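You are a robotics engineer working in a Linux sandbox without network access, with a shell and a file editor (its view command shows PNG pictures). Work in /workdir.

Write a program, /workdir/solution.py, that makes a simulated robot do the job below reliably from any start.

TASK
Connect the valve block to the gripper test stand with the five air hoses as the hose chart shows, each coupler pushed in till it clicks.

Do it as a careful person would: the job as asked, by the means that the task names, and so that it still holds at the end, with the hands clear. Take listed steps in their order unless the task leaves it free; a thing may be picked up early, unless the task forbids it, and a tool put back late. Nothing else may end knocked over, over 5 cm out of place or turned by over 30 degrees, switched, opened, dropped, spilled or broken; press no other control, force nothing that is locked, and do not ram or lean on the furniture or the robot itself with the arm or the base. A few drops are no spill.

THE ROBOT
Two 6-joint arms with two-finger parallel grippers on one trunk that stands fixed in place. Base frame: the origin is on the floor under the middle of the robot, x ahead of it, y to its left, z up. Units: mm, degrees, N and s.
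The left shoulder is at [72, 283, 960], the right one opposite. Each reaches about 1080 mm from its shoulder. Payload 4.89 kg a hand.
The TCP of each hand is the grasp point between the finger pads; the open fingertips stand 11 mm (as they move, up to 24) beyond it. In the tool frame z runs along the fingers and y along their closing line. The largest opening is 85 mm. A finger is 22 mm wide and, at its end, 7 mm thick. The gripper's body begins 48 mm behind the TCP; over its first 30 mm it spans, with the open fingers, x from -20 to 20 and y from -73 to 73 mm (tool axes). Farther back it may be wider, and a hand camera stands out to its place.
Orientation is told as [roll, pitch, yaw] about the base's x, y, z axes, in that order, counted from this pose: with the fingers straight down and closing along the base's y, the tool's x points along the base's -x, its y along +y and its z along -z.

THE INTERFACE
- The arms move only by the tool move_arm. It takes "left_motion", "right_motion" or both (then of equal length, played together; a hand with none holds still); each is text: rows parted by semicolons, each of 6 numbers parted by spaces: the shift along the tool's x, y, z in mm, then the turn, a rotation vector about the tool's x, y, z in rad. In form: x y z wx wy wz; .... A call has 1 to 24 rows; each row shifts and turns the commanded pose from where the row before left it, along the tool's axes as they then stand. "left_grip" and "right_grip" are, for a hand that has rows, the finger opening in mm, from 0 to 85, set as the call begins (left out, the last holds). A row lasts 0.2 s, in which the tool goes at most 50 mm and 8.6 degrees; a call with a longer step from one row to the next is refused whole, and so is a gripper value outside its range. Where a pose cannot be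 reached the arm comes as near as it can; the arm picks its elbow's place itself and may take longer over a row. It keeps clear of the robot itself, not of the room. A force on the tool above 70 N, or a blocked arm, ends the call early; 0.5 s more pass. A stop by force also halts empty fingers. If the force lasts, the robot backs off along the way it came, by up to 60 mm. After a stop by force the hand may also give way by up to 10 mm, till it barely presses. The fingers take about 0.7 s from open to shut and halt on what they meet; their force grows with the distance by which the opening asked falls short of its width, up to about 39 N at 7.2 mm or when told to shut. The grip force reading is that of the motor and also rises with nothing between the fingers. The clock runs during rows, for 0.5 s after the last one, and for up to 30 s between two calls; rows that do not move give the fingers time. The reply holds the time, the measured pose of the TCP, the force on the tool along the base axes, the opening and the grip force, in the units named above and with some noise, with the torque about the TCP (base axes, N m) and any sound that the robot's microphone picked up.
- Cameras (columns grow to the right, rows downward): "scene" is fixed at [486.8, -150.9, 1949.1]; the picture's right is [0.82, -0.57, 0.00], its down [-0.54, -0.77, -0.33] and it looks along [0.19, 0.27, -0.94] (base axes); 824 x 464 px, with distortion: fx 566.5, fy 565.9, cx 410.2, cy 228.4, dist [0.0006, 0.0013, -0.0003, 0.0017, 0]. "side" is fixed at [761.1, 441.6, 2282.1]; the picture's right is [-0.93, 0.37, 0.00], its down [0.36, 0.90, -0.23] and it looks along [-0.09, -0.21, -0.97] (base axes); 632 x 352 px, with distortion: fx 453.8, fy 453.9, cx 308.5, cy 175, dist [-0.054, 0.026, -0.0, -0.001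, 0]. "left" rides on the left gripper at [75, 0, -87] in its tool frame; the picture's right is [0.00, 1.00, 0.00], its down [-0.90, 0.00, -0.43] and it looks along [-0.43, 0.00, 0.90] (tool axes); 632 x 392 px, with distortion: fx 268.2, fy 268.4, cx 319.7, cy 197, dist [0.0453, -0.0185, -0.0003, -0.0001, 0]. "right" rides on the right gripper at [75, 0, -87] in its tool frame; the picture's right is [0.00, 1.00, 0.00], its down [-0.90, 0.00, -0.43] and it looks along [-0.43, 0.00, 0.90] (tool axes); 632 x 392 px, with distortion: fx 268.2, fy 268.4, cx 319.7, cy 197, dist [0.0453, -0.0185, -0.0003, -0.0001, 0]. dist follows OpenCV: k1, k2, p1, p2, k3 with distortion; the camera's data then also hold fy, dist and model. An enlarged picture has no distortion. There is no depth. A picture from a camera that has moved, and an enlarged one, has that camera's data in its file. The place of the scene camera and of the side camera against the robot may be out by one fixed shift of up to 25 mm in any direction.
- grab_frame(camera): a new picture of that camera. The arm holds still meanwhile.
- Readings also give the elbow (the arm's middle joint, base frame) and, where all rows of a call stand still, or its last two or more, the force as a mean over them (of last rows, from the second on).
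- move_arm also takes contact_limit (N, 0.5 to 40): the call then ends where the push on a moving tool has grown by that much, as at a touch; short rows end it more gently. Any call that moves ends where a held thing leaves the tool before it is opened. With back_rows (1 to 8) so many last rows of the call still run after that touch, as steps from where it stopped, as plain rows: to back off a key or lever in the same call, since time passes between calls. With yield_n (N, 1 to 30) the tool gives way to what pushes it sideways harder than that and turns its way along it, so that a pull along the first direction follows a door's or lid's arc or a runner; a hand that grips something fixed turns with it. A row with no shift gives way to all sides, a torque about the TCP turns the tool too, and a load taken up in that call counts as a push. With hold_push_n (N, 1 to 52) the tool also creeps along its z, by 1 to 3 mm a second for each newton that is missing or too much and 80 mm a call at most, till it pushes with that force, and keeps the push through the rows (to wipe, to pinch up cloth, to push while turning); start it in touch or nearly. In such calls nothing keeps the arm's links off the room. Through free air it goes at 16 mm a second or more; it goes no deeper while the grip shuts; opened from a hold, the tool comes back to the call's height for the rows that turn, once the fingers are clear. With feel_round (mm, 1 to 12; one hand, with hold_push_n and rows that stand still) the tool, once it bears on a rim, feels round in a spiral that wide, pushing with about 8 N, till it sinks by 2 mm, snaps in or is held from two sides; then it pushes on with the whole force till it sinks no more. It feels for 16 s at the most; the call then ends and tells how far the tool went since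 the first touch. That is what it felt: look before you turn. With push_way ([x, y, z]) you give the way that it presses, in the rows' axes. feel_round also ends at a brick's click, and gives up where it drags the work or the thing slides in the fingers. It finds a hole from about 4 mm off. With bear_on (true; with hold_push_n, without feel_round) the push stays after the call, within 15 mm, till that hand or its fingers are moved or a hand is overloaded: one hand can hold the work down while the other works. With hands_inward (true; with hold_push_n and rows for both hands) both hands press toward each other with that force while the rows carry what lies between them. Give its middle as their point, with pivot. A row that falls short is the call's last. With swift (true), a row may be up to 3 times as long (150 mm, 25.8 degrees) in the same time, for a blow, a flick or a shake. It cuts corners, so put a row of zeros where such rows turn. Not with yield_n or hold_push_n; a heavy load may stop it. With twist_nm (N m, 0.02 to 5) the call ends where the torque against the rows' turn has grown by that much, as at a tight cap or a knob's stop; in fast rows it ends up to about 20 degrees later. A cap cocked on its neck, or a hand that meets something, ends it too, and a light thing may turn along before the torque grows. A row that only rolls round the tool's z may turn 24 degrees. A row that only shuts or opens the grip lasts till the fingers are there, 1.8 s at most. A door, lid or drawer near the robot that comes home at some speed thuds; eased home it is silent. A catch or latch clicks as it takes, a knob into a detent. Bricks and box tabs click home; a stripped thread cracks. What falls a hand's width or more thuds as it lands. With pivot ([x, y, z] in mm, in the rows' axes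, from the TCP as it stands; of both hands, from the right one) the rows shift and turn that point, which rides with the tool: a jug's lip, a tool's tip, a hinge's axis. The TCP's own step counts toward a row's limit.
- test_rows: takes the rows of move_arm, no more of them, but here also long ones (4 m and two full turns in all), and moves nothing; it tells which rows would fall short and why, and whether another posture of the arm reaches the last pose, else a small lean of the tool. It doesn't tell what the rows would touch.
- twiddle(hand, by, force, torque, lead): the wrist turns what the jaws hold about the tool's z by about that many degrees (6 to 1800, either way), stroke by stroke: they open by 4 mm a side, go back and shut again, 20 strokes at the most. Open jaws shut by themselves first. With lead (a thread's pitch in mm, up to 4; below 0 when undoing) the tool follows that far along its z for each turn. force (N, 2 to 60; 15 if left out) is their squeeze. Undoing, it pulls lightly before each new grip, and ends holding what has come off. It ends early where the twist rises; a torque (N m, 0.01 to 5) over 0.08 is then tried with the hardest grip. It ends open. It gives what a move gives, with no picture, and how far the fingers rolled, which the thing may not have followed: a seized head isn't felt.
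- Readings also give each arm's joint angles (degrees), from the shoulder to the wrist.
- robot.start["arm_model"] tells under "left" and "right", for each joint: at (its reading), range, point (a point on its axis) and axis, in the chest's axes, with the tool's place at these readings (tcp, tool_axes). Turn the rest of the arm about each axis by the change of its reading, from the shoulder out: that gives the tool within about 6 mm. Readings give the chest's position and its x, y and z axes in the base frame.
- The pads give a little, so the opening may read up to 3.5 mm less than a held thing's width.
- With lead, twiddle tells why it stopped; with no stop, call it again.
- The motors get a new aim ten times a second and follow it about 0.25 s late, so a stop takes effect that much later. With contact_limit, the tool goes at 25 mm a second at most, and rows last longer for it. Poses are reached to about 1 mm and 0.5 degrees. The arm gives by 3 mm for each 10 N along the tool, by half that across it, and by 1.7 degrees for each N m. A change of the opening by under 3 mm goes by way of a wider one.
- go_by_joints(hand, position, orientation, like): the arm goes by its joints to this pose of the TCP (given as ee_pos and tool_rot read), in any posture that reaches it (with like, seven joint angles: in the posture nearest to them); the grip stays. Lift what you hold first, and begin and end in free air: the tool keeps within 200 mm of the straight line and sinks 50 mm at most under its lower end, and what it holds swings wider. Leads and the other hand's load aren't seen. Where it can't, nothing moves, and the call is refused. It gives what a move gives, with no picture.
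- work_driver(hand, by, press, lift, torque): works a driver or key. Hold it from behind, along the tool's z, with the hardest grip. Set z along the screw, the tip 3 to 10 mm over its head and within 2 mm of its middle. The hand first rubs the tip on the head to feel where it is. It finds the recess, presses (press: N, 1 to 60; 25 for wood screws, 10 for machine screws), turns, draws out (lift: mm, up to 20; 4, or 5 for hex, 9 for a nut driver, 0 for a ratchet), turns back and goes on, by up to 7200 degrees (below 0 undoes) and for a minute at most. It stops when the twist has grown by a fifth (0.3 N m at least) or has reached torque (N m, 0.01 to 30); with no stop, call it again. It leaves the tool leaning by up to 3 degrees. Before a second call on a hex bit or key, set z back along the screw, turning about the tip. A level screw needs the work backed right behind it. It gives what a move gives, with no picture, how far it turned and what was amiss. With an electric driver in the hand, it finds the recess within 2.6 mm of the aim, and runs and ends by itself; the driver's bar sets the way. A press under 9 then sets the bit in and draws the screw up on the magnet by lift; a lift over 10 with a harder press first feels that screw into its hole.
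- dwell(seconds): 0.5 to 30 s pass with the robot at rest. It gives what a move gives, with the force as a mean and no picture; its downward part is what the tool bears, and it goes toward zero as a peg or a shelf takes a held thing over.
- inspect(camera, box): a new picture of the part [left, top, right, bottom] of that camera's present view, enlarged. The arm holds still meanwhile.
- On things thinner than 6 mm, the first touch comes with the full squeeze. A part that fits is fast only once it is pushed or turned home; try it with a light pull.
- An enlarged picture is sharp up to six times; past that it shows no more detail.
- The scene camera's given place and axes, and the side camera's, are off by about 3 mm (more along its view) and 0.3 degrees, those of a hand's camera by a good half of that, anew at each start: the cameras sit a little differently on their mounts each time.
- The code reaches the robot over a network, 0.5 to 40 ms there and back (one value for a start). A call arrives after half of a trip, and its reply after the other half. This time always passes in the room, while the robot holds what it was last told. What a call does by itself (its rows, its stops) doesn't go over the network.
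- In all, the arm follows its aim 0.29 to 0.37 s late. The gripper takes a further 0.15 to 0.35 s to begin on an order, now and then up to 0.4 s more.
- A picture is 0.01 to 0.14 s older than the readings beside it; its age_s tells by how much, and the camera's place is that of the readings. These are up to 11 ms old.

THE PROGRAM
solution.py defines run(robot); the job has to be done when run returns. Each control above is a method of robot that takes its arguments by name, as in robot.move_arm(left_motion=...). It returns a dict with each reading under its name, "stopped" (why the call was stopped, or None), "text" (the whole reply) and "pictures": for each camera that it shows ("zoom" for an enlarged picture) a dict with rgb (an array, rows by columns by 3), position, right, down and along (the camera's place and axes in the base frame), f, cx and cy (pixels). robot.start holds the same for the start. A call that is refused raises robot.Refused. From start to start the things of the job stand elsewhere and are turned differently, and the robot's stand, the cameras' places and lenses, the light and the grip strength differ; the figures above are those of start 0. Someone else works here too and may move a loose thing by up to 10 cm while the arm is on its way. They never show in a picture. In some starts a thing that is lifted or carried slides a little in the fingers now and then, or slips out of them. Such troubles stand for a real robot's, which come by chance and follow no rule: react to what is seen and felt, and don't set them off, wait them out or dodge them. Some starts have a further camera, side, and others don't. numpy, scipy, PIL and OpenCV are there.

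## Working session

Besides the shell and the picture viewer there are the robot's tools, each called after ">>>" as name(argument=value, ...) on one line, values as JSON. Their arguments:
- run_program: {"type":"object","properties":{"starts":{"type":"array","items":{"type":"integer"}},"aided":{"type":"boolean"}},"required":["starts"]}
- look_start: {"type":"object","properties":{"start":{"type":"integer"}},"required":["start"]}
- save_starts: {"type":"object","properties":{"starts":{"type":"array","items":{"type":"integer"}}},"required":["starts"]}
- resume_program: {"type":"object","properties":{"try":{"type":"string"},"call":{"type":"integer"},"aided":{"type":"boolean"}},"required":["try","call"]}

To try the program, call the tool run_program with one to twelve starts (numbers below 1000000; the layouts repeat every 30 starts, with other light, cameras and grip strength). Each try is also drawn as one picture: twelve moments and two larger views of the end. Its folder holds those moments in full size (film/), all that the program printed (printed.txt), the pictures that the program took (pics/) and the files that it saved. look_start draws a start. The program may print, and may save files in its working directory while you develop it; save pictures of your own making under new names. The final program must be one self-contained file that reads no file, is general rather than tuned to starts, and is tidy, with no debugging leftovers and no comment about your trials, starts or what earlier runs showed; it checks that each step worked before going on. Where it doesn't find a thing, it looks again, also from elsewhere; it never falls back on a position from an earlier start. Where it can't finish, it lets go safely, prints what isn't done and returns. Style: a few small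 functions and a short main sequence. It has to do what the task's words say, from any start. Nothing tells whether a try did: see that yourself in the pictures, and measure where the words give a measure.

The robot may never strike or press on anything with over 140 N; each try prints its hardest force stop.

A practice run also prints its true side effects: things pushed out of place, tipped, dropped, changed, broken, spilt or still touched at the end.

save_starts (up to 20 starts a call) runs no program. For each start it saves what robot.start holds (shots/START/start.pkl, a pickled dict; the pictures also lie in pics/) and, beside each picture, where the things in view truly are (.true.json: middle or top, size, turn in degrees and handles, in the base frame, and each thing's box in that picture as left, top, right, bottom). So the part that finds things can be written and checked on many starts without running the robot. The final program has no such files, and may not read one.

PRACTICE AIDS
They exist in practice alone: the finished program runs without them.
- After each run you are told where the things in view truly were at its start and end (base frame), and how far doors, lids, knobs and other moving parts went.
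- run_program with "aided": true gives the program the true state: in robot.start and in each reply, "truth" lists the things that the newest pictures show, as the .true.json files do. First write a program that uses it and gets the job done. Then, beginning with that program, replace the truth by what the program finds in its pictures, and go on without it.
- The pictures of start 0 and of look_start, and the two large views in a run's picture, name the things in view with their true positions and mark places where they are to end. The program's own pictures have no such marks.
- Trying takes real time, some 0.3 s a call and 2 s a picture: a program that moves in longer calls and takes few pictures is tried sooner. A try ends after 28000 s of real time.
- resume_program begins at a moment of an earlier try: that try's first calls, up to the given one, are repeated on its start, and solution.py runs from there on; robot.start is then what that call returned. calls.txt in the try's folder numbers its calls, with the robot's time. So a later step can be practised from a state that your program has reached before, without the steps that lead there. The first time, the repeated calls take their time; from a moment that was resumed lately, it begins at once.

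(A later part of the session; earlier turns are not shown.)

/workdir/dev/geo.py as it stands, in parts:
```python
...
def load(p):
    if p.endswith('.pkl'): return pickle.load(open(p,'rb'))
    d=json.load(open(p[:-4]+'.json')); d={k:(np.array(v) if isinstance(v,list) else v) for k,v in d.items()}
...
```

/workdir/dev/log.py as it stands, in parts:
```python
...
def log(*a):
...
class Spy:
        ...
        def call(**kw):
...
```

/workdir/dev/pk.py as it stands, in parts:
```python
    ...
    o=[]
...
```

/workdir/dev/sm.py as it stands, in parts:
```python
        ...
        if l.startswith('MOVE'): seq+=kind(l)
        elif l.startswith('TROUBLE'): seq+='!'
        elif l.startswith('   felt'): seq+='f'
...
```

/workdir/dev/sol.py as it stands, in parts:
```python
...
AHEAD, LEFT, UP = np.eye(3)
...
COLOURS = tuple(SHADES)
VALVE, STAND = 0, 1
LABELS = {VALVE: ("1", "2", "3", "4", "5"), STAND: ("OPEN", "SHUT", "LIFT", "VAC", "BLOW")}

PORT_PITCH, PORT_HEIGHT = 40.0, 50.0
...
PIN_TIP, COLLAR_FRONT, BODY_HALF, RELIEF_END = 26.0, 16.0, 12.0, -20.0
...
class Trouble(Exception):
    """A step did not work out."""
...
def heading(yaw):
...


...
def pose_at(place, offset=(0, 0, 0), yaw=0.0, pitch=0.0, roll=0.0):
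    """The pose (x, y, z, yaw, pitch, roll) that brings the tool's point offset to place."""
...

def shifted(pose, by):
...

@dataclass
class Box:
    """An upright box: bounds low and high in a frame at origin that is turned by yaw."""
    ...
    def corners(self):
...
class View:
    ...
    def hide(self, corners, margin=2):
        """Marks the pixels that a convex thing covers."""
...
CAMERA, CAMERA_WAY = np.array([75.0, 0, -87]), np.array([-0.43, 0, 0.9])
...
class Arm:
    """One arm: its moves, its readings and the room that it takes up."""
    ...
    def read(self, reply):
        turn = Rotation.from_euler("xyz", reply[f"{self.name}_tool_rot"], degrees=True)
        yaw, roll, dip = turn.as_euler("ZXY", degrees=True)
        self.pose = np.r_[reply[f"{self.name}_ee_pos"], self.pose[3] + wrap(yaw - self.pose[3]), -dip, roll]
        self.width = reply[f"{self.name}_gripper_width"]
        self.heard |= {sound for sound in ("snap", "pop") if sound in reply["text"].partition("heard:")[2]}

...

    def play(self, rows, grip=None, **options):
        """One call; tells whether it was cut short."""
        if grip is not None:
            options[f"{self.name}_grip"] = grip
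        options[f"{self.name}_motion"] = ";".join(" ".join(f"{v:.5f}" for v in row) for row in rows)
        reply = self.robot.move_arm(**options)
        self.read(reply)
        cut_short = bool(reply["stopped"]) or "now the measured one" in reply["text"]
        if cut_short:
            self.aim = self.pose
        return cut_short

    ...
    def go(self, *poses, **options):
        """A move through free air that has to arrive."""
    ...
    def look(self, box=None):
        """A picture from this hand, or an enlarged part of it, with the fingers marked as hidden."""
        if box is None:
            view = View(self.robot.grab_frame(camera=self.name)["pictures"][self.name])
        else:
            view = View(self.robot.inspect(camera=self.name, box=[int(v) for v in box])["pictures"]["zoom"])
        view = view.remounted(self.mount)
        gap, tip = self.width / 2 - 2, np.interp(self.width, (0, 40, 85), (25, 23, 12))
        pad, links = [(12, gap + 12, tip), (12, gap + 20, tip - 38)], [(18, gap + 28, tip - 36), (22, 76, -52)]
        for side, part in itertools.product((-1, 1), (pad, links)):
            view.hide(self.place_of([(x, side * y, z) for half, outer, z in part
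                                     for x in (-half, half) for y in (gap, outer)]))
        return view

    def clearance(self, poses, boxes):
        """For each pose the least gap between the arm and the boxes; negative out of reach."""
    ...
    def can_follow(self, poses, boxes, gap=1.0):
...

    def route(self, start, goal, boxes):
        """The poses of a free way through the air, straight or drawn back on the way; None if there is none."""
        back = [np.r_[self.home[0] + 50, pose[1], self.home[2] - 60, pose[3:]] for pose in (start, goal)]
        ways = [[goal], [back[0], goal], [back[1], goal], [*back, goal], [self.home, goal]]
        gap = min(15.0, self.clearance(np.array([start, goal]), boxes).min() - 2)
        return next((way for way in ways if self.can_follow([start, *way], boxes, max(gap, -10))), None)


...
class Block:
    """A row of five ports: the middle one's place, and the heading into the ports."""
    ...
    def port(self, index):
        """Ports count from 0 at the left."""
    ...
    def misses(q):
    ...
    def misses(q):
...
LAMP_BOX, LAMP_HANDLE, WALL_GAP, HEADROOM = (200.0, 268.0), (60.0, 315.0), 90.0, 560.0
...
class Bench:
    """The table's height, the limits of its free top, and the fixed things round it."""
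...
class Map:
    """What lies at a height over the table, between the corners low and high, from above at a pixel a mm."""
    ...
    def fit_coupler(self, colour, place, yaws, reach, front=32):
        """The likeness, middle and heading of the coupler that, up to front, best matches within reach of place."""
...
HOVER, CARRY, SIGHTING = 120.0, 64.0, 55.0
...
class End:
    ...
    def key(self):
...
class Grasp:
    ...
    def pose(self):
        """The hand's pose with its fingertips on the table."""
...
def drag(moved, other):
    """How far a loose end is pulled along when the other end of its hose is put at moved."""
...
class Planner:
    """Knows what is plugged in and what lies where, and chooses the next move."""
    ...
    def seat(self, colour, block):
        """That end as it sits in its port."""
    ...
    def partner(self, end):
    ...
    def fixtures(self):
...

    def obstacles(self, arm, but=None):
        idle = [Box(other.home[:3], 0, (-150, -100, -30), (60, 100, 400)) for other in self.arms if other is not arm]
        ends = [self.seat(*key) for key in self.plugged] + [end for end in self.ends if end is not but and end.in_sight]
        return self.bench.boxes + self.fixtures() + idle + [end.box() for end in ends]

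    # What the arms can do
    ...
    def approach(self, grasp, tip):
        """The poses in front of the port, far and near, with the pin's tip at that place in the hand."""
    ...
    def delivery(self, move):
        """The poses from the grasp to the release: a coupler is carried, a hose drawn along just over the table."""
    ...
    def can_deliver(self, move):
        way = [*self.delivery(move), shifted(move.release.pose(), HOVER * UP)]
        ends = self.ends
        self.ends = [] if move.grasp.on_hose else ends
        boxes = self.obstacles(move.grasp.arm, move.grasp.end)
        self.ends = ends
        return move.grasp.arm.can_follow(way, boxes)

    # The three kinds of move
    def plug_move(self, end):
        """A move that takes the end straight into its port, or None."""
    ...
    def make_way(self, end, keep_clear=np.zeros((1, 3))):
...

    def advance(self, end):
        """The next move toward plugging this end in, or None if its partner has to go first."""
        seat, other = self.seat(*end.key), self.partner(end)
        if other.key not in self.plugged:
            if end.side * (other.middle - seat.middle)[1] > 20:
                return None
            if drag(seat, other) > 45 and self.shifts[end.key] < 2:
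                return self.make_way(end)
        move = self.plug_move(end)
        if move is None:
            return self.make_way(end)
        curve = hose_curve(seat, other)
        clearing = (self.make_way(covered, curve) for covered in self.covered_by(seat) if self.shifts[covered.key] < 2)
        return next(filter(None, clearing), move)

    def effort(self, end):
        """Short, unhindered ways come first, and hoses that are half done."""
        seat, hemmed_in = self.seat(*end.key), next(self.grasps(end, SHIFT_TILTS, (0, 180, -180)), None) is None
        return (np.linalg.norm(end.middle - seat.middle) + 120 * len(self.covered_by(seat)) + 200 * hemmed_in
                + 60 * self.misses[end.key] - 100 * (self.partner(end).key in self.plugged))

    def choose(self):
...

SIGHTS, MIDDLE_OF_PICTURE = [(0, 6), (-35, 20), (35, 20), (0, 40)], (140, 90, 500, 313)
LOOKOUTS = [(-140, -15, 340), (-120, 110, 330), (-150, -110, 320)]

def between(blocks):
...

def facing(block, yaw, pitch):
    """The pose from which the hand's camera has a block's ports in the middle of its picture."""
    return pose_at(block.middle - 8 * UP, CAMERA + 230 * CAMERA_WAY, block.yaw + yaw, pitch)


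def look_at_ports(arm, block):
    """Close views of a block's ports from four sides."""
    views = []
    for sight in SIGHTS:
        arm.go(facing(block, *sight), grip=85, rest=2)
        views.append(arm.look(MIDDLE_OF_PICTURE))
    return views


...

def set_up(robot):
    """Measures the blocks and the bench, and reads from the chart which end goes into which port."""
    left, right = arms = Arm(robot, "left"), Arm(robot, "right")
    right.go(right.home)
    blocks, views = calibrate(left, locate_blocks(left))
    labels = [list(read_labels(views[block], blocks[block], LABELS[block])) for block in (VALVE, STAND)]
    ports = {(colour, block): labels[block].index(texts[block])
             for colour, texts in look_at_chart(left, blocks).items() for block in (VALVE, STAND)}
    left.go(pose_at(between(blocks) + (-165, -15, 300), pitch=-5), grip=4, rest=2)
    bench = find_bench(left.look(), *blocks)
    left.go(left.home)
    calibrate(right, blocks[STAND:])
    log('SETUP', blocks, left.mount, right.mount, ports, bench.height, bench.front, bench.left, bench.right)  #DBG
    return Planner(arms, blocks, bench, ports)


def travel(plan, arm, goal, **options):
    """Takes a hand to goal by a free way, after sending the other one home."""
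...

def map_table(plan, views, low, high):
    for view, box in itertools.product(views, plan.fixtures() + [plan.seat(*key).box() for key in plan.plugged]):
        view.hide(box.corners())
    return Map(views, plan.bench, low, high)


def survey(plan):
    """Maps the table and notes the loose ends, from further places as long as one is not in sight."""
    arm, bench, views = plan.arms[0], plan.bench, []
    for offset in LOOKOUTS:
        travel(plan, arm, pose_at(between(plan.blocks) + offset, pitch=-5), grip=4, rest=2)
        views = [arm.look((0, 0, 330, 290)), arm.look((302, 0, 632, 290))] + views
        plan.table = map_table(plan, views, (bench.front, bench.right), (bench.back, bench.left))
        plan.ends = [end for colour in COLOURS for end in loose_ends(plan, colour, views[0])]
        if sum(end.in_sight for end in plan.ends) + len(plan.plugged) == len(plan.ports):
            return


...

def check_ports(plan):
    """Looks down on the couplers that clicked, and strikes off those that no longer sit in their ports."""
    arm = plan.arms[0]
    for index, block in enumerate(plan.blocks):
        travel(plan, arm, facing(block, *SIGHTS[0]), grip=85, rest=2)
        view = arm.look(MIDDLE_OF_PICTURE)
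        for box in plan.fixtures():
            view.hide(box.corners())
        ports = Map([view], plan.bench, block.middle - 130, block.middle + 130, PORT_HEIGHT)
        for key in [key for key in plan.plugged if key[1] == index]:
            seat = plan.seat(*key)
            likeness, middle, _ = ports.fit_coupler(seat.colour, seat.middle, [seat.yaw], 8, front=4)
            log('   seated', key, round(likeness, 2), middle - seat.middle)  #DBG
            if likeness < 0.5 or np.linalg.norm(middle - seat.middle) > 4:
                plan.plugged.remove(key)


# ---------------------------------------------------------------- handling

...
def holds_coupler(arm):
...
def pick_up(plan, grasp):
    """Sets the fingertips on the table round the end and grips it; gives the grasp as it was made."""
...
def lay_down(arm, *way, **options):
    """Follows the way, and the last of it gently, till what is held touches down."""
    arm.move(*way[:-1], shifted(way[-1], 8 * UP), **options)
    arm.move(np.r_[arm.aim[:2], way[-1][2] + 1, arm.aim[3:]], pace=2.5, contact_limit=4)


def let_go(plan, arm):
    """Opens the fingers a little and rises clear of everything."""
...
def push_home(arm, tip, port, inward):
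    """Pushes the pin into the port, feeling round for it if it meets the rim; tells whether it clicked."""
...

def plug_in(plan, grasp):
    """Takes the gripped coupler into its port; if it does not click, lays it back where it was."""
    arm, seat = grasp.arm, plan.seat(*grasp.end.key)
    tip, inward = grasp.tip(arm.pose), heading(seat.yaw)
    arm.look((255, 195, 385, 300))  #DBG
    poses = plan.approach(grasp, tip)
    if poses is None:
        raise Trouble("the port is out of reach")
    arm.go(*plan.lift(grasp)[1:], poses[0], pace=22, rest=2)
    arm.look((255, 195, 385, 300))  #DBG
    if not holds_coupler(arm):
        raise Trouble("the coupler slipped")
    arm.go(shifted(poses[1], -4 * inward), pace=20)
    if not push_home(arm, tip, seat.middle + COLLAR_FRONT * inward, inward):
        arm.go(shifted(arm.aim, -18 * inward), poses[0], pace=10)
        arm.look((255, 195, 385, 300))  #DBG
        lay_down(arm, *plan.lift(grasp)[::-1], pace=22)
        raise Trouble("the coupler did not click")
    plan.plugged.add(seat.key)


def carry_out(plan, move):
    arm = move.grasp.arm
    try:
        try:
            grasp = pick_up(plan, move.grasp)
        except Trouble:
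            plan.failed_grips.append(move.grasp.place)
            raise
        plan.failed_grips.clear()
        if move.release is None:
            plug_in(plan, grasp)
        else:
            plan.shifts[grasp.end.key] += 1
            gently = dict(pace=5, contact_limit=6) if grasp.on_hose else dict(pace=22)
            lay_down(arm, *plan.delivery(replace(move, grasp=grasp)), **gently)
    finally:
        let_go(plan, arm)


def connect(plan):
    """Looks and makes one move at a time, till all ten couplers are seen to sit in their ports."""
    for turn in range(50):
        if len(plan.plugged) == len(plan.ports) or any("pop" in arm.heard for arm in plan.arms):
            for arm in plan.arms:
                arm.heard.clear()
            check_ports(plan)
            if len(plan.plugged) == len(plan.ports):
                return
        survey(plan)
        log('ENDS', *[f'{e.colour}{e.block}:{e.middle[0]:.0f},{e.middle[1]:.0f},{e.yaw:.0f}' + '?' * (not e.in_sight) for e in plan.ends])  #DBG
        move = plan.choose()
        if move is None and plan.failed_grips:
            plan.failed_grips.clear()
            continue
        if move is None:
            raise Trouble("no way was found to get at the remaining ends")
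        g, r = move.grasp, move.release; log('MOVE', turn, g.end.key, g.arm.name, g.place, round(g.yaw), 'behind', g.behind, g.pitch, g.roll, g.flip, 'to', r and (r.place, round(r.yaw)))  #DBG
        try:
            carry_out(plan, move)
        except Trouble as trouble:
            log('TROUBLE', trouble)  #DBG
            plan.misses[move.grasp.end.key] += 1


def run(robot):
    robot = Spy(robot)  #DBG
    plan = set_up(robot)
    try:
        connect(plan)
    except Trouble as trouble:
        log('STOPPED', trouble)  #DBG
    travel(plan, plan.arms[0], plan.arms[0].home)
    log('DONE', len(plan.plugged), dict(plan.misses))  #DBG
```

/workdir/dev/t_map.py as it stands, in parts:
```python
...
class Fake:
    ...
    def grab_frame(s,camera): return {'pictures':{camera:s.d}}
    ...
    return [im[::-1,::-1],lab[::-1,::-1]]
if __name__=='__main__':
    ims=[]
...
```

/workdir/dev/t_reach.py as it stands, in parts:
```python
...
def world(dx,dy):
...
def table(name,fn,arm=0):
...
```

```bash
cd /workdir && grep -v "^  \[" runs/017_start29/log.txt | cut -c1-200 | tail -n +25 | grep -v "   down\|   before"; grep -n "heard" runs/017_start29/log.txt | sed 's/head pan.*\]//' | cut -c1-50,150-260
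```

```text
SETUP [Block(middle=array([744.9, 310.4, 910.1]), yaw=np.float64(-0.02683890225918631)), Block(middle=array([744.6,  40.5, 910.5]), yaw=np.float64(-0.005063134289141451))] [ 0.4 -0.2 -2.3  0.  -0.   0
ENDS red0:646,358,13 red1:661,288,13 yellow0:628,-73,24 yellow1:654,-139,24 green0:671,536,-13 green1:658,466,-12 blue0:700,145,3 blue1:704,73,2 black0:595,217,3 black1:599,144,2
MOVE 0 ('red', 0) left [643.8 357.3 866.3] 13 behind 2.0 6 0 0 to None
   closer [643.8 358.4 866.3] 13 was [643.8 357.3 866.3] 13 room 12.0 was 12.0 reach True
   pushed [10.  -0.6  0.1] {'snap'}
ENDS red1:668,285,-6 yellow0:628,-73,23 yellow1:654,-139,24 green0:671,536,-13 green1:658,466,-12 blue0:701,145,4 blue1:704,73,2 black0:595,217,3 black1:599,144,2
MOVE 1 ('black', 0) left [592.7 217.3 866.3] 3 behind 2.0 6 0 0 to None
   closer [593.7 218.2 866.3] 3 was [592.7 217.3 866.3] 3 room 12.0 was 12.0 reach True
   pushed [10.3 -0.4  0.1] {'snap'}
ENDS red1:669,284,-5 yellow0:628,-73,24 yellow1:654,-139,24 green0:671,537,-11 green1:658,466,-12 blue0:701,145,3 blue1:704,73,2 black1:603,143,-5
MOVE 2 ('black', 1) left [600.7 143.6 866.3] -5 behind 2.0 6 0 0 to None
   closer [601.8 143.8 866.3] -4 was [600.7 143.6 866.3] -5 room -9.0 was 12.0 reach True
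TROUBLE it does not lie as expected
ENDS red1:669,284,-5 yellow0:628,-73,24 yellow1:654,-139,25 green0:671,536,-12 green1:658,466,-12 blue0:700,145,4 blue1:704,73,3 black1:603,143,-4
MOVE 3 ('black', 1) left [534.1 155.  866.3] -23 behind 70.0 0 0 0 to (array([437.2, 195.6, 866.3]), -23)
   closer [534.1 155.  866.3] -23 was [534.1 155.  866.3] -23 room 2.0 was 4.0 reach True
ENDS red1:673,280,-18 yellow0:628,-73,24 yellow1:654,-139,25 green0:671,536,-13 green1:658,466,-12 blue0:701,145,5 blue1:704,73,3 black1:483,130,-69
MOVE 4 ('black', 1) left [482.  132.3 866.3] -69 behind 2.0 0 0 0 to (array([668.9, 201.2, 866.3]), -23)
   closer [482.  131.3 866.3] -69 was [482.  132.3 866.3] -69 room 0.0 was 6.0 reach True
ENDS red1:674,281,-20 yellow0:628,-73,24 yellow1:654,-139,24 green0:671,537,-11 green1:659,467,-11 blue0:701,145,5 blue1:704,74,3 black1:669,200,-10
MOVE 5 ('blue', 1) left [701.7  74.3 866.3] 3 behind 2.0 6 0 0 to None
   closer [702.7  73.2 866.3] 3 was [701.7  74.3 866.3] 3 room 12.0 was 12.0 reach True
   pushed [10.6 -0.5 -0.5] {'snap'}
ENDS red1:674,280,-20 yellow0:628,-73,24 yellow1:654,-139,25 green0:671,536,-12 green1:658,466,-12 blue0:700,147,-7 black1:669,200,-9
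MOVE 6 ('blue', 0) left [697.8 146.8 866.3] -7 behind 2.0 14 0 0 to None
   closer [698.7 147.1 866.3] -7 was [697.8 146.8 866.3] -7 room 12.0 was 11.0 reach True
   pushed [10.  -0.3 -0.1] {'snap'}
ENDS red1:673,280,-21 yellow0:629,-73,24 yellow1:654,-139,25 green0:671,536,-13 green1:658,466,-12 black1:670,200,-9
MOVE 7 ('red', 1) left [671.6 280.6 866.3] -21 behind 2.0 6 0 0 to None
   closer [672.7 281.3 866.3] -21 was [671.6 280.6 866.3] -21 room 12.0 was 4.0 reach True
   pushed [10.9 -0.4 -0.5] {'snap'}
ENDS yellow0:628,-73,23 yellow1:654,-139,25 green0:671,536,-12 green1:658,465,-12 black1:669,199,-5
MOVE 8 ('black', 1) left [666.6 199.4 866.3] -5 behind 2.0 6 0 0 to None
   closer [667.6 199.6 866.3] -5 was [666.6 199.4 866.3] -5 room 12.0 was 12.0 reach True
   pushed [10.3 -0.5 -0.3] {'snap'}
ENDS yellow0:628,-73,24 yellow1:654,-139,24 green0:671,536,-13 green1:658,466,-12
MOVE 9 ('yellow', 0) left [626.6 -73.8 866.3] 24 behind 2.0 0 0 0 to (array([670.3, 183.5, 866.3]), 77)
   closer [628.6 -74.9 866.3] 22 was [626.6 -73.8 866.3] 24 room 12.0 was 12.0 reach True
ENDS yellow0:670,187,67 yellow1:663,-136,-41 green0:671,536,-13 green1:658,466,-12
MOVE 10 ('yellow', 0) left [669.3 185.5 866.3] 67 behind 2.0 0 0 0 to (array([521.4, 273.5, 866.3]), 109)
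   closer [670.4 186.4 866.3] 64 was [669.3 185.5 866.3] 67 room 12.0 was 12.0 reach True
ENDS yellow0:522,273,106 yellow1:662,-131,-59 green0:671,535,-12 green1:658,465,-12
MOVE 11 ('yellow', 1) left [ 661.2 -129.7  866.3] -59 behind 2.0 6 0 0 to None
   closer [ 661.9 -128.5  866.3] -56 was [ 661.2 -129.7  866.3] -59 room 12.0 was 12.0 reach True
   pushed [10.9 -0.6 -2.3] {'snap'}
ENDS yellow0:526,268,85 green0:671,535,-12 green1:658,465,-12
MOVE 12 ('yellow', 0) left [525.7 266.3 866.3] 85 behind 2.0 6 0 0 to None
   closer [525.9 267.3 866.3] 85 was [525.7 266.3 866.3] 85 room 12.0 was 12.0 reach True
   pushed [11.7 -0.6  0.1] {'snap'}
ENDS green0:671,536,-12 green1:659,465,-12
MOVE 13 ('green', 1) left [657.4 465.9 866.3] -12 behind 2.0 0 0 0 to (array([670.6, 187.4, 866.3]), -85)
   closer [658.5 468.1 866.3] -11 was [657.4 465.9 866.3] -12 room 12.0 was 12.0 reach True
ENDS green0:680,532,47 green1:670,185,-72
MOVE 14 ('green', 1) left [669.1 187.3 866.3] -72 behind 2.0 0 0 0 to (array([521.4, 127.3, 866.3]), -110)
   closer [668.3 186.2 866.3] -67 was [669.1 187.3 866.3] -72 room 12.0 was 12.0 reach True
ENDS green0:678,527,60 green1:524,126,-107
MOVE 15 ('green', 0) left [677.2 524.8 866.3] 60 behind 2.0 6 0 0 to None
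   closer [678.4 525.5 866.3] 56 was [677.2 524.8 866.3] 60 room 12.0 was 12.0 reach True
   pushed [11.6 -0.5  0.3] {'snap'}
ENDS green1:529,129,-72
MOVE 16 ('green', 1) left [528.5 131.4 866.3] -72 behind 2.0 6 0 0 to None
   closer [528.2 130.4 866.3] -72 was [528.5 131.4 866.3] -72 room 12.0 was 12.0 reach True
   pushed [11.3 -0.6 -1.5] {'snap'}
   seated ('black', 0) 0.59 [-8.  2.  0.]
   seated ('red', 0) 0.53 [-3. -1.  0.]
   seated ('blue', 0) 0.46 [-8. -2.  0.]
   seated ('green', 0) 0.49 [-8. -1.  0.]
   seated ('yellow', 0) 0.58 [ 1. -0.  0.]
   seated ('blue', 1) 0.58 [-3. -1.  0.]
   seated ('green', 1) 0.5 [-8.  1.  0.]
   seated ('yellow', 1) 0.6 [1. 1. 0.]
   seated ('black', 1) 0.49 [-8.  1.  0.]
   seated ('red', 1) 0.5 [-3.  0.  0.]
ENDS red1:678,88,-19? blue0:687,368,35?
MOVE 17 ('blue', 0) left [574.7 268.8 866.3] 51 behind 170.0 0 0 0 to (array([546.3, 233.8, 866.3]), 51)
   closer [576.2 267.5 866.3] 48 was [574.7 268.8 866.3] 51 room 1.0 was 4.0 reach True
ENDS red1:679,88,-20? blue0:688,362,34?
MOVE 18 ('blue', 0) left [671.3 350.9 866.3] 38 behind 40.0 0 0 0 to (array([549.6, 322.3, 866.3]), 13)
TROUBLE it does not lie as expected
ENDS red1:678,88,-20? blue0:687,362,34?
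MOVE 19 ('blue', 0) left [573.5 264.7 866.3] 50 behind 170.0 0 0 0 to (array([544.7, 230.1, 866.3]), 50)
   closer [574.2 264.  866.3] 44 was [573.5 264.7 866.3] 50 room 1.0 was 3.0 reach True
ENDS red1:679,88,-19? blue0:688,362,34?
MOVE 20 ('blue', 0) left [574.  265.  866.3] 50 behind 170.0 0 0 0 to (array([545.3, 230.4, 866.3]), 50)
   closer [574.8 264.3 866.3] 47 was [574.  265.  866.3] 50 room 1.0 was 3.0 reach True
ENDS red1:678,88,-20? blue0:686,362,35?
MOVE 21 ('blue', 0) left [574.1 263.  866.3] 50 behind 170.0 0 0 0 to (array([545.3, 228.4, 866.3]), 50)
   closer [574.8 262.4 866.3] 47 was [574.1 263.  866.3] 50 room 0.0 was 2.0 reach True
ENDS red1:623,122,-44 blue0:686,361,36?
MOVE 22 ('blue', 0) left [669.7 349.7 866.3] 40 behind 40.0 0 0 0 to (array([548.8, 317.8, 866.3]), 15)
   closer [676.1 342.  866.3] 40 was [669.7 349.7 866.3] 40 room 6.0 was 2.0 reach False
TROUBLE it does not lie as expected
ENDS red1:624,122,-44 blue0:686,361,36?
ENDS red1:679,88,-19? blue0:687,361,35?
MOVE 24 ('blue', 0) left [670.3 349.8 866.3] 40 behind 40.0 0 0 0 to (array([549.5, 317.9, 866.3]), 15)
TROUBLE it does not lie as expected
ENDS red1:678,88,-19? blue0:686,361,36?
ENDS red1:679,88,-19? blue0:686,361,35?
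MOVE 26 ('blue', 0) left [670.  349.5 866.3] 40 behind 40.0 0 0 0 to (array([549.1, 317.7, 866.3]), 15)
   closer [675.5 341.2 866.3] 34 was [670.  349.5 866.3] 40 room 6.0 was 2.0 reach False
TROUBLE it does not lie as expected
ENDS red1:678,89,-20? blue0:686,362,37?
ENDS red1:624,121,-44 blue0:686,361,36?
STOPPED no way was found to get at the remaining ends
DONE 4 {('black', 1): 1, ('blue', 0): 4}
80:  [50] t=78 l rows=19 {'contact_limit': 14} [72 (left hand): the force on the tool changed by as much as was asked; the commanded pose now l
105:  [69] t=109 l rows=19 {'contact_limit': 14} [18 (left hand): the force on the tool changed by as much as was asked; the commanded pose now l
173:  [119] t=199 l rows=19 {'contact_limit': 14} w 18 (left hand): the force on the tool changed by as much as was asked; the commanded pose now l
199:  [139] t=232 l rows=19 {'contact_limit': 14} n row 19 (left hand): the force on the tool changed by as much as was asked; the commanded pose now l
223:  [157] t=261 l rows=19 {'contact_limit': 14} row 19 (left hand): the force on the tool changed by as much as was asked; the commanded pose now l
247:  [175] t=290 l rows=19 {'contact_limit': 14}  17 (left hand): the force on the tool changed by as much as was asked; the commanded pose now l
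304:  [218] t=372 l rows=19 {'contact_limit': 14} 18 (left hand): the force on the tool changed by as much as was asked; the commanded pose now l
328:  [236] t=403 l rows=19 {'contact_limit': 14}  18 (left hand): the force on the tool changed by as much as was asked; the commanded pose now l
386:  [280] t=482 l rows=19 {'contact_limit': 14} 
409:  [297] t=510 l rows=19 {'contact_limit': 14} row 19 (left hand): the force on the tool changed by as much as was asked; the commanded pose now l
```

```bash
cd /workdir && grep -n "picture\|MOVE\|seated" runs/017_start29/log.txt | grep -B2 -A1 "MOVE 2 \|MOVE 3 \|MOVE 4 \|MOVE 18\|seated ('black', 0\|seated ('blue', 1" | cut -c1-110
```

```text
110:  [73] picture 26 left [0, 0, 330, 290]
111:  [74] picture 27 left [302, 0, 632, 290]
113:MOVE 2 ('black', 1) left [600.7 143.6 866.3] -5 behind 2.0 6 0 0 to None
115:  [76] picture 28 left None
119:  [78] picture 29 left [0, 0, 330, 290]
120:  [79] picture 30 left [302, 0, 632, 290]
122:MOVE 3 ('black', 1) left [534.1 155.  866.3] -23 behind 70.0 0 0 0 to (array([437.2, 195.6, 866.3]), -23)
124:  [81] picture 31 left None
137:  [92] picture 32 left [0, 0, 330, 290]
138:  [93] picture 33 left [302, 0, 632, 290]
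140:MOVE 4 ('black', 1) left [482.  132.3 866.3] -69 behind 2.0 0 0 0 to (array([668.9, 201.2, 866.3]), -23)
142:  [95] picture 34 left None
--
405:  [294] picture 86 left [255, 195, 385, 300]
414:  [301] picture 87 left [140, 90, 500, 313]
415:   seated ('black', 0) 0.59 [-8.  2.  0.]
416:   seated ('red', 0) 0.53 [-3. -1.  0.]
--
419:   seated ('yellow', 0) 0.58 [ 1. -0.  0.]
421:  [303] picture 88 left [140, 90, 500, 313]
422:   seated ('blue', 1) 0.58 [-3. -1.  0.]
423:   seated ('green', 1) 0.5 [-8.  1.  0.]
--
457:  [330] picture 100 left [0, 0, 330, 290]
458:  [331] picture 101 left [302, 0, 632, 290]
460:MOVE 18 ('blue', 0) left [671.3 350.9 866.3] 38 behind 40.0 0 0 0 to (array([549.6, 322.3, 866.3]), 13)
462:  [333] picture 102 left None
```

```bash
cd /workdir && python dev/pk.py 2 900 017_start29:87,88,28,34
```

```text
(no output)
```

View /workdir/v/x.png

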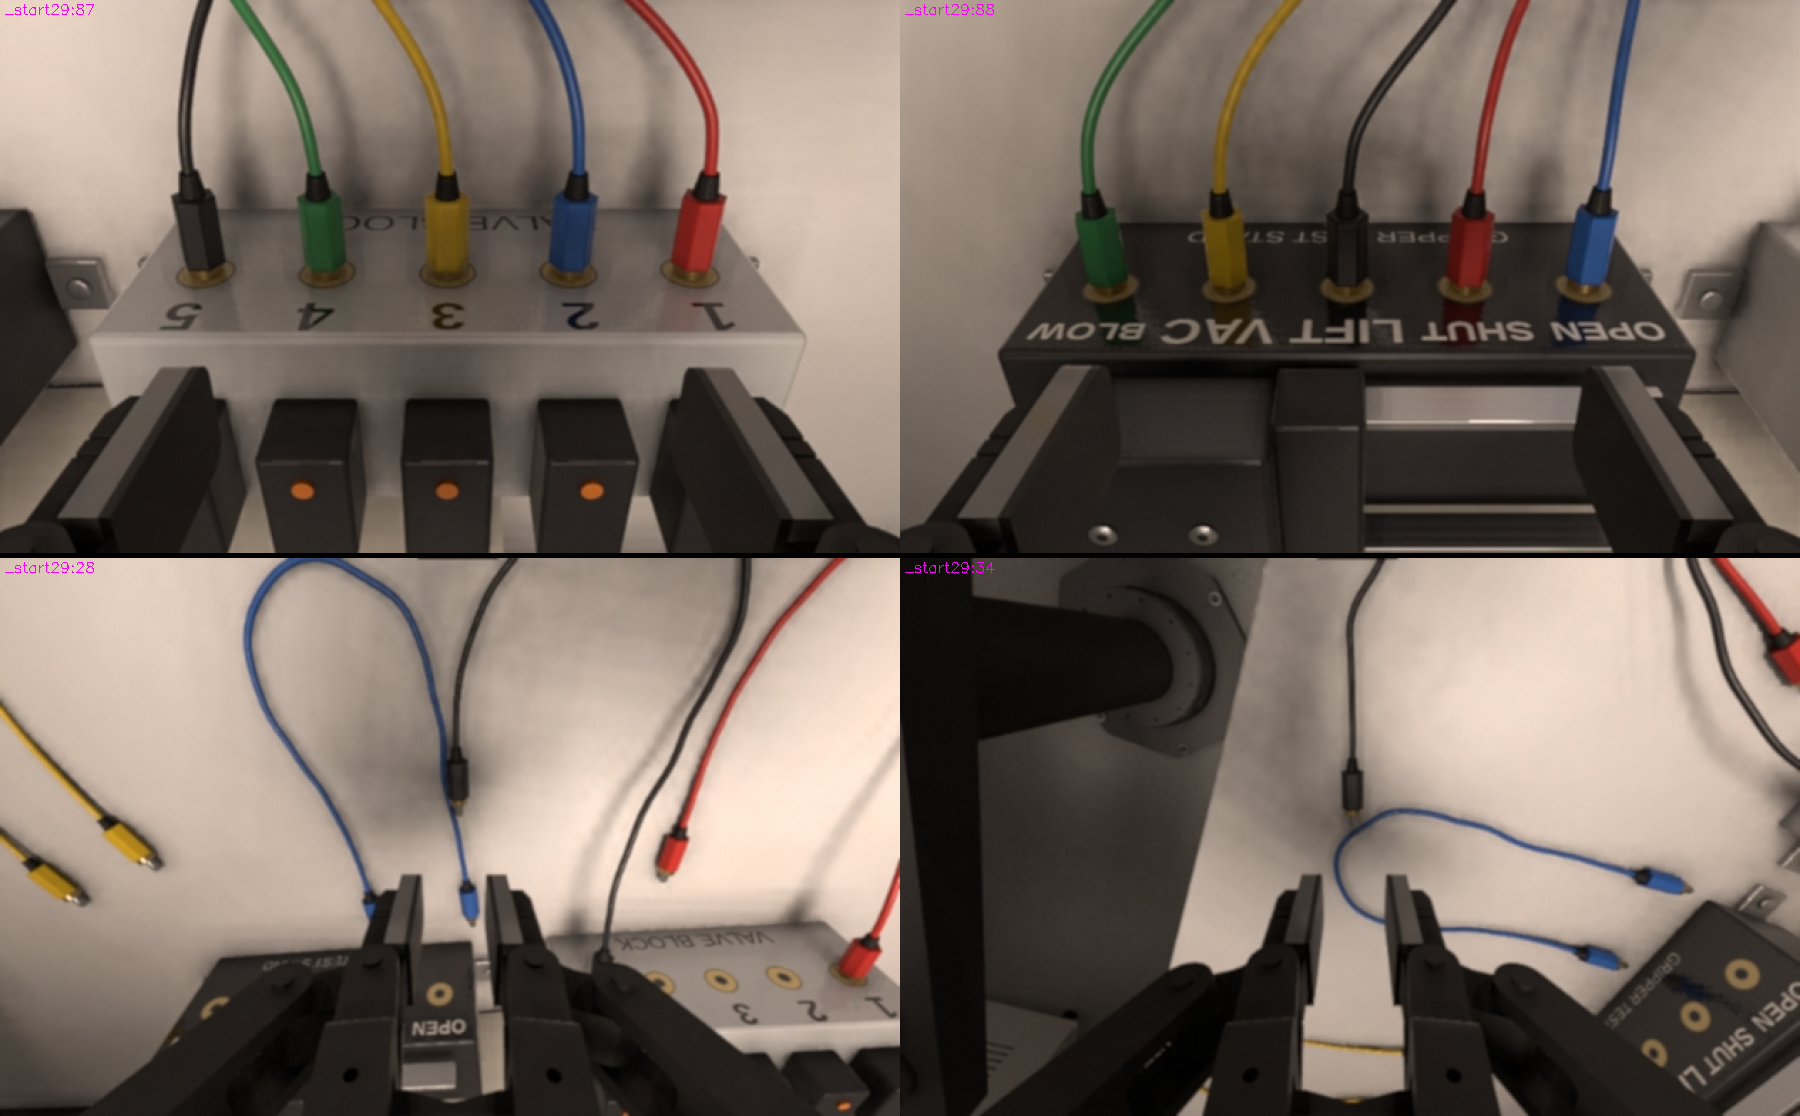

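```bash
cd /workdir && python - <<'EOF'
p='src/15_arm.py'; s=open(p).read()
s=s.replace('''    def route(self, start, goal, boxes):''','''    def nearest(self, pose, boxes):
        """The pose, drawn back toward the robot as far as it takes to be free and well within reach."""
        poses = np.array([shifted(pose, back * np.array([-1, 0, -0.3])) for back in range(0, 150, 5)])
        return poses[np.argmax(self.clearance(poses, boxes) > 10)]

    def route(self, start, goal, boxes):''')
open(p,'w').write(s)

p='src/60_work.py'; s=open(p).read()
s=s.replace('''LOOKOUTS = [(-140, -15, 340), (-120, 110, 330), (-150, -110, 320)]''','''LOOKOUTS = [(-155, -15, 325), (-120, 110, 330), (-150, -110, 310)]''')
s=s.replace('''def map_table(plan, views, low, high):
    for view, box in itertools.product(views, plan.fixtures() + [plan.seat(*key).box() for key in plan.plugged]):
        view.hide(box.corners())
    return Map(views, plan.bench, low, high)
''','''def look_from(plan, pose, opening, *parts):
    """Enlarged parts of the left hand's view from pose, or from as near to it as the hand gets."""
    arm = plan.arms[0]
    travel(plan, arm, arm.nearest(pose, plan.obstacles(arm)), grip=opening, rest=2)
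    return [arm.look(part) for part in parts]


def map_table(plan, views, low, high):
    for view, box in itertools.product(views, plan.fixtures() + [plan.seat(*key).box() for key in plan.plugged]):
        view.hide(box.corners())
    return Map(views, plan.bench, low, high)
''')
s=s.replace('''    arm, bench, views = plan.arms[0], plan.bench, []
    for offset in LOOKOUTS:
        travel(plan, arm, pose_at(between(plan.blocks) + offset, pitch=-5), grip=4, rest=2)
        views = [arm.look((0, 0, 330, 290)), arm.look((302, 0, 632, 290))] + views
''','''    bench, views = plan.bench, []
    for offset in LOOKOUTS:
        views = look_from(plan, pose_at(between(plan.blocks) + offset, pitch=-5), 4, *HALVES_OF_PICTURE) + views
''')
s=s.replace('''SIGHTS, MIDDLE_OF_PICTURE = [(0, 6), (-35, 20), (35, 20), (0, 40)], (140, 90, 500, 313)
''','''MIDDLE_OF_PICTURE, HALVES_OF_PICTURE = (140, 90, 500, 313), [(0, 0, 330, 290), (302, 0, 632, 290)]
SIGHTS = [(0, 6), (-35, 20), (35, 20), (0, 40)]
''')
a=s.index('def check_ports'); b=s.index('# ---------------------------------------------------------------- handling')
s=s[:a]+'''def is_seated(plan, seat, view):
    """Whether the view shows that coupler's rear end, as far as it stands out against the table, in its place."""
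    ports = Map([view], plan.bench, seat.middle - 60, seat.middle + 60, PORT_HEIGHT)
    hidden = PORT_HEIGHT * (seat.middle[0] + COLLAR_FRONT - view.position[0]) / (view.position[2] - plan.bench.height)
    likeness, middle, _ = ports.fit_coupler(seat.colour, seat.middle, [seat.yaw], 6, int(COLLAR_FRONT - hidden) - 3)
    log('   seated', seat.key, round(likeness, 2), middle - seat.middle, int(COLLAR_FRONT - hidden) - 3)  #DBG
    return likeness > 0.55 and np.linalg.norm(middle - seat.middle) < 4.5


def check_ports(plan):
    """Looks down on the couplers that clicked, and strikes off those that no longer sit in their ports."""
    for index, block in enumerate(plan.blocks):
        view, = look_from(plan, pose_at(block.middle + (-85, 0, 200), CAMERA), 85, MIDDLE_OF_PICTURE)
        view.hide(block.boxes()[0].corners())
        plan.plugged -= {key for key in plan.plugged if key[1] == index and not is_seated(plan, plan.seat(*key), view)}


'''+s[b:]
s=s.replace('''def facing(block, yaw, pitch):
    """The pose from which the hand's camera has a block's ports in the middle of its picture."""
    return pose_at(block.middle - 8 * UP, CAMERA + 230 * CAMERA_WAY, block.yaw + yaw, pitch)


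''','').replace('''    for sight in SIGHTS:
        arm.go(facing(block, *sight), grip=85, rest=2)''','''    for yaw, pitch in SIGHTS:
        arm.go(pose_at(block.middle - 8 * UP, CAMERA + 230 * CAMERA_WAY, block.yaw + yaw, pitch), grip=85, rest=2)''')
open(p,'w').write(s)
EOF
./mk.sh; cat > dev/t_seat.py <<'EOF'
import sys,re; sys.path.insert(0,'dev')
from t_map import *
import sol
sol.log=lambda *a:print(*a)
def setup(run):
    L=open(f'runs/{run}/log.txt').read(); line=L[L.index('SETUP'):].split('\n')[0]
    bl=[Block(np.array(eval('['+m[0]+']')),float(m[1])) for m in re.findall(r'middle=array\(\[(.*?)\]\), yaw=np.float64\((.*?)\)',line)]
    mounts=[np.array(m.split(),float) for m in re.findall(r'\[([-\d. ]+)\]',line)[-2:]]
    h,front,left,right=map(float,line.split()[-4:]); foot=(bl[0].middle+bl[1].middle)/2-50*UP; depth=foot[0]-front; l=left-foot[1]; r=foot[1]-right
    boxes = [Box(foot, 0, (-depth, -r - LAMP_BOX[0], 0), (150, -r, LAMP_BOX[1])),Box(foot, 0, (-depth, -r - LAMP_BOX[0], 0), (150, -r - LAMP_HANDLE[0], LAMP_HANDLE[1])),
             Box(foot, 0, (-1000, l + WALL_GAP, 0), (1000, 2000, 2000)),Box(foot, 0, (135, -2000, 0), (1000, 2000, 2000)),Box(foot, 0, (-70, -2000, HEADROOM), (1000, -115, 2000))]
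    bench=Bench(h,front,foot[0]+120,right,left,boxes)
    arms=[Arm(Fake(None),n) for n in ('left','right')]; ports={}
    for a,m in zip(arms,mounts): a.mount=m
    for i,(c,j) in enumerate(zip(("red","blue","yellow","green","black"),(1,0,3,4,2))): ports[c,0],ports[c,1]=i,j
    return Planner(arms,bl,bench,ports)
def look(plan,run,n):
    d=pk.load(run,n); a=plan.arms[d['side']=='right']; a.robot=Fake(d)
    a.read({a.name+'_ee_pos':d['ee'],a.name+'_tool_rot':d['rot'],a.name+'_gripper_width':d['width'],'text':''}); return a.look()
if __name__=='__main__':
  for spec in sys.argv[1:]:
    run,ns=spec.split(':'); plan=setup(run)
    for n in ns.split(','):
        b=int(n[0]=='s'); v=look(plan,run,int(n[1:])); v.hide(plan.blocks[b].boxes()[0].corners())
        print(n,[is_seated(plan,plan.seat(c,b),v) for c in COLOURS])
EOF
python dev/t_seat.py 017_start29:v87,s88,v2,s6 016_start17:v81
```

```text
   seated ('red', 0) 0.88 [-0. -1.  0.] -11
   seated ('yellow', 0) 0.86 [ 1. -0.  0.] -11
   seated ('green', 0) 0.81 [0. 0. 0.] -11
   seated ('blue', 0) 0.8 [-0. -1.  0.] -11
   seated ('black', 0) 0.89 [-1.  2.  0.] -11
v87 [np.True_, np.True_, np.True_, np.True_, np.True_]
   seated ('red', 1) 0.87 [0. 0. 0.] -12
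   seated ('yellow', 1) 0.86 [1. 1. 0.] -12
   seated ('green', 1) 0.86 [0. 1. 0.] -12
   seated ('blue', 1) 0.91 [-1. -1.  0.] -12
   seated ('black', 1) 0.86 [0. 0. 0.] -12
s88 [np.True_, np.True_, np.True_, np.True_, np.True_]
   seated ('red', 0) 0.37 [ 1. -5.  0.] -11
   seated ('yellow', 0) 0.28 [ 4. -4.  0.] -11
   seated ('green', 0) 0.4 [-4.  2.  0.] -11
   seated ('blue', 0) 0.31 [ 1. -2.  0.] -11
   seated ('black', 0) 0.32 [1. 6. 0.] -11
v2 [np.False_, np.False_, np.False_, np.False_, np.False_]
   seated ('red', 1) -0.02 [5. 6. 0.] -11
   seated ('yellow', 1) 0.28 [ 3. -6.  0.] -11
   seated ('green', 1) 0.34 [0. 6. 0.] -11
   seated ('blue', 1) 0.3 [-6.  5.  0.] -11
   seated ('black', 1) 0.12 [-6. -3.  0.] -11
s6 [np.False_, np.False_, np.False_, np.False_, np.False_]
   seated ('red', 0) 0.82 [0. 0. 0.] 8
   seated ('yellow', 0) 0.85 [0. 0. 0.] 8
   seated ('green', 0) 0.82 [0. 0. 0.] 8
   seated ('blue', 0) 0.81 [0. 0. 0.] 8
   seated ('black', 0) 0.87 [0. 0. 0.] 8
v81 [np.True_, np.True_, np.True_, np.True_, np.True_]
```

```bash
cd /workdir && python - <<'EOF'
def sub(s,a,b):
    assert s.count(a)==1,(s.count(a),a); return s.replace(a,b)
p='src/15_arm.py'; s=open(p).read()
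s=sub(s,'''    def play(self, rows, grip=None, **options):''','''    def call(self, control, **arguments):
        try:
            return getattr(self.robot, control)(**arguments)
        except self.robot.Refused as reason:
            raise Trouble(f"the robot refused: {reason}") from reason

    def play(self, rows, grip=None, **options):''')
s=sub(s,'reply = self.robot.move_arm(**options)','reply = self.call("move_arm", **options)')
s=sub(s,'self.robot.grab_frame(camera=self.name)','self.call("grab_frame", camera=self.name)')
s=sub(s,'self.robot.inspect(camera=self.name, box=[int(v) for v in box])','self.call("inspect", camera=self.name, box=list(box))')
open(p,'w').write(s)

p='src/50_plan.py'; s=open(p).read()
s=sub(s,'''    def obstacles(self, arm, but=None):
        idle = [Box(other.home[:3], 0, (-150, -100, -30), (60, 100, 400)) for other in self.arms if other is not arm]
        ends = [self.seat(*key) for key in self.plugged] + [end for end in self.ends if end is not but and end.in_sight]
        return self.bench.boxes + self.fixtures() + idle + [end.box() for end in ends]
''','''    def obstacles(self, arm, *ignored):
        """What this arm has to keep clear of, but for some loose ends."""
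        idle = [Box(other.home[:3], 0, (-150, -100, -30), (60, 100, 400)) for other in self.arms if other is not arm]
        ends = [self.seat(*key) for key in self.plugged] + [e for e in self.ends if e.in_sight and e not in ignored]
        return self.bench.boxes + self.fixtures() + idle + [end.box() for end in ends]
''')
s=sub(s,'''@dataclass
class End:''','''@dataclass(eq=False)
class End:''')
s=sub(s,'''        way = [*self.delivery(move), shifted(move.release.pose(), HOVER * UP)]
        ends = self.ends
        self.ends = [] if move.grasp.on_hose else ends
        boxes = self.obstacles(move.grasp.arm, move.grasp.end)
        self.ends = ends
        return move.grasp.arm.can_follow(way, boxes)
''','''        arm, way = move.grasp.arm, [*self.delivery(move), shifted(move.release.pose(), HOVER * UP)]
        return arm.can_follow(way, self.obstacles(arm, *(self.ends if move.grasp.on_hose else [move.grasp.end])))
''')
s=sub(s,'''    def advance(self, end):
        """The next move toward plugging this end in, or None if its partner has to go first."""
        seat, other = self.seat(*end.key), self.partner(end)
        if other.key not in self.plugged:
            if end.side * (other.middle - seat.middle)[1] > 20:
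                return None
            if drag(seat, other) > 45 and self.shifts[end.key] < 2:
                return self.make_way(end)
        move = self.plug_move(end)
''','''    def too_far(self, end):
        """Whether taking this end to its port would drag its loose partner far along."""
        other = self.partner(end)
        return other.key not in self.plugged and drag(self.seat(*end.key), other) > 45

    def advance(self, end):
        """The next move toward plugging this end in, or None if its partner has to go first."""
        seat, other = self.seat(*end.key), self.partner(end)
        if other.key not in self.plugged and end.side * (other.middle - seat.middle)[1] > 20:
            return None
        move = None if self.too_far(end) and self.shifts[end.key] < 2 else self.plug_move(end)
''')
s=sub(s,'''                + 60 * self.misses[end.key] - 100 * (self.partner(end).key in self.plugged))''',
'''                + 250 * self.too_far(end) + 60 * self.misses[end.key] - 100 * (self.partner(end).key in self.plugged))''')
open(p,'w').write(s)

p='src/60_work.py'; s=open(p).read()
s=sub(s,'''def set_up(robot):
    """Measures the blocks and the bench, and reads from the chart which end goes into which port."""
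    left, right = arms = Arm(robot, "left"), Arm(robot, "right")
''','''def set_up(robot):
    """Measures the blocks and the bench, and reads from the chart which end goes into which port."""
    left, right = arms = Arm(robot, "left"), Arm(robot, "right")
''')
s=sub(s,'''def survey(plan):
    """Maps the table and notes the loose ends, from further places as long as one is not in sight."""
    bench, views = plan.bench, []
    for offset in LOOKOUTS:
''','''def survey(plan, first):
    """Maps the table and notes the loose ends, from the first lookout and from more while one is not in sight."""
    bench, views = plan.bench, []
    for offset in np.roll(LOOKOUTS, -first, axis=0):
''')
s=sub(s,'''    arm.move(*way[:-1], shifted(way[-1], 8 * UP), **options)
    arm.move(np.r_[arm.aim[:2], way[-1][2] + 1, arm.aim[3:]], pace=2.5, contact_limit=4)
''','''    arm.move(*way[:-1], shifted(way[-1], 8 * UP), **options)
    if arm.width < 1:
        raise Trouble("it slipped out of the fingers")
    arm.move(np.r_[arm.aim[:2], way[-1][2] + 1, arm.aim[3:]], pace=2.5, contact_limit=4)
''')
a=s.index('def plug_in'); 
s=s[:a]+'''def plug_in(plan, grasp):
    """Takes the gripped coupler into its port; if it does not click, lays it back where it was."""
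    arm, seat, lift = grasp.arm, plan.seat(*grasp.end.key), plan.lift(grasp)
    tip, inward = grasp.tip(arm.pose), heading(seat.yaw)
    arm.look((255, 195, 385, 300))  #DBG
    poses = plan.approach(grasp, tip)
    if poses and not arm.move(*lift[1:], poses[0], pace=22, rest=2) and holds_coupler(arm):
        arm.look((255, 195, 385, 300))  #DBG
        arm.go(shifted(poses[1], -4 * inward), pace=20)
        if push_home(arm, tip, seat.middle + COLLAR_FRONT * inward, inward):
            plan.plugged.add(seat.key)
            return
        arm.move(shifted(arm.aim, -18 * inward), poses[0], pace=10)
        arm.look((255, 195, 385, 300))  #DBG
    if poses and holds_coupler(arm):
        lay_down(arm, *lift[::-1], pace=22)
    raise Trouble("the coupler did not get into its port")


def carry_out(plan, move):
    """Makes a move, and ends with the hand open and clear whatever comes of it."""
    arm = move.grasp.arm
    try:
        plan.failed_grips.append(move.grasp.place)
        grasp = pick_up(plan, move.grasp)
        plan.failed_grips.clear()
        if move.release is None:
            plug_in(plan, grasp)
        else:
            plan.shifts[grasp.end.key] += 1
            gently = dict(pace=5, contact_limit=6) if grasp.on_hose else dict(pace=22)
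            lay_down(arm, *plan.delivery(replace(move, grasp=grasp)), **gently)
    except Trouble as trouble:
        log('TROUBLE', trouble)  #DBG
        plan.misses[move.grasp.end.key] += 1
    let_go(plan, arm)


def all_seated(plan):
    """Whether the job is done; the ports are looked at when it seems so, or when something was heard to pop."""
    if len(plan.plugged) == len(plan.ports) or any("pop" in arm.heard for arm in plan.arms):
        for arm in plan.arms:
            arm.heard.clear()
        check_ports(plan)
    return len(plan.plugged) == len(plan.ports)


def connect(plan):
    """Looks and makes one move at a time, till all ten couplers are seen to sit in their ports."""
    idle = 0
    for turn in range(MOST_MOVES):
        survey(plan, idle)
        log('ENDS', *[f'{e.colour}{e.block}:{e.middle[0]:.0f},{e.middle[1]:.0f},{e.yaw:.0f}' + '?' * (not e.in_sight) for e in plan.ends])  #DBG
        move = plan.choose()
        if move:
            g, r = move.grasp, move.release; log('MOVE', turn, g.end.key, g.arm.name, g.place, round(g.yaw), 'behind', g.behind, g.pitch, g.roll, g.flip, 'to', r and (r.place, round(r.yaw)))  #DBG
            idle = 0
            carry_out(plan, move)
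        else:
            log('IDLE')  #DBG
            idle += 1
            plan.failed_grips.clear()
        if all_seated(plan):
            return
        if idle > len(LOOKOUTS):
            raise Trouble("no way was found to get at the remaining ends")
    raise Trouble("too many moves went wrong")


'''
s=sub(s,'''# ---------------------------------------------------------------- handling
''','''# ---------------------------------------------------------------- handling

MOST_MOVES = 60

''')
s=s.replace('''    except Trouble as trouble:
        log('TROUBLE', trouble)  #DBG''','''    except Trouble:
        log('TROUBLE', __import__('sys').exc_info()[1])  #DBG''')
s=s.replace('for turn in range(MOST_MOVES)','for _ in range(MOST_MOVES)').replace("log('MOVE', turn,","log('MOVE', _,")
open(p,'w').write(s)
open('src/80_main.py','w').write('''def run(robot):
    robot = Spy(robot)  #DBG
    try:
        plan = set_up(robot)
    except Trouble as trouble:
        print(f"No hose is connected: {trouble}.")
        return
    try:
        connect(plan)
        print("All five hoses are connected as the chart shows.")
    except Trouble as trouble:
        undone = [f"{colour} at the {BLOCK_NAMES[block]}" for colour, block in plan.ports.keys() - plan.plugged]
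        print(f"Stopped, as {trouble}.  Not plugged in: {', '.join(sorted(undone)) or 'none that is known'}.")
    with contextlib.suppress(Trouble):
        travel(plan, plan.arms[0], plan.arms[0].home)
    log('DONE', len(plan.plugged), dict(plan.misses))  #DBG
''')
p='src/10_head.py'; s=open(p).read()
s=sub(s,'''VALVE, STAND = 0, 1
''','''VALVE, STAND = 0, 1
BLOCK_NAMES = {VALVE: "valve block", STAND: "test stand"}
''')
open(p,'w').write(s)
EOF
sed -i "s/elif l.startswith('TROUBLE'): seq+='!'/elif l.startswith('TROUBLE'): seq+='!'\n        elif l.startswith('IDLE'): seq+='_'/" dev/sm.py
./mk.sh; python -m pyflakes dev/sol.py 2>/dev/null | grep -v "'log'" | head; cat > dev/t_x.py <<'EOF'
import sys; sys.path.insert(0,'dev')
from t_reach import *
for off in LOOKOUTS: table(f'look {off}',lambda p:arms[0].nearest(pose_at(between(p.blocks)+off,pitch=-5),p.obstacles(arms[0])))
for b in (0,1): table(f'check {b}',lambda p:arms[0].nearest(pose_at(p.blocks[b].middle+(-85,0,200),CAMERA),p.obstacles(arms[0])))
p=world(100,0)
for off in LOOKOUTS: print(arms[0].nearest(pose_at(between(p.blocks)+off,pitch=-5),p.obstacles(arms[0]))[:3]-between(p.blocks))
q=pose_at(p.blocks[1].middle+(-85,0,200),CAMERA); print(arms[0].nearest(q,p.obstacles(arms[0]))-q)
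EOF
python dev/t_x.py
```

```text
look (-155, -15, 325)          77/4 1   77/4 1   77/4 1   77/4 1   77/4 1   77/4 1   89/4 1   77/4 1   77/4 1
look (-120, 110, 330)         150/2 1  180/3 1  180/3 1  157/2 1  180/3 1  180/3 1  164/2 1  180/3 1  180/3 1
look (-150, -110, 310)         17/4 1   17/4 1   17/4 1   42/4 1   17/4 1   17/4 1   82/4 1   52/4 1   32/4 1
check 0                        26/6 1   26/6 1   26/6 1   26/6 1   26/6 1   26/6 1   26/6 1   26/6 1   26/6 1
check 1                        26/9 1   26/9 1   26/9 1   33/9 1   26/9 1   26/9 1   66/9 1   44/9 1   28/9 1
[-175.  -15.  319.]
[-130.  110.  327.]
[-215.  -110.   290.5]
[-60.   0. -18.   0.   0.   0.]
```

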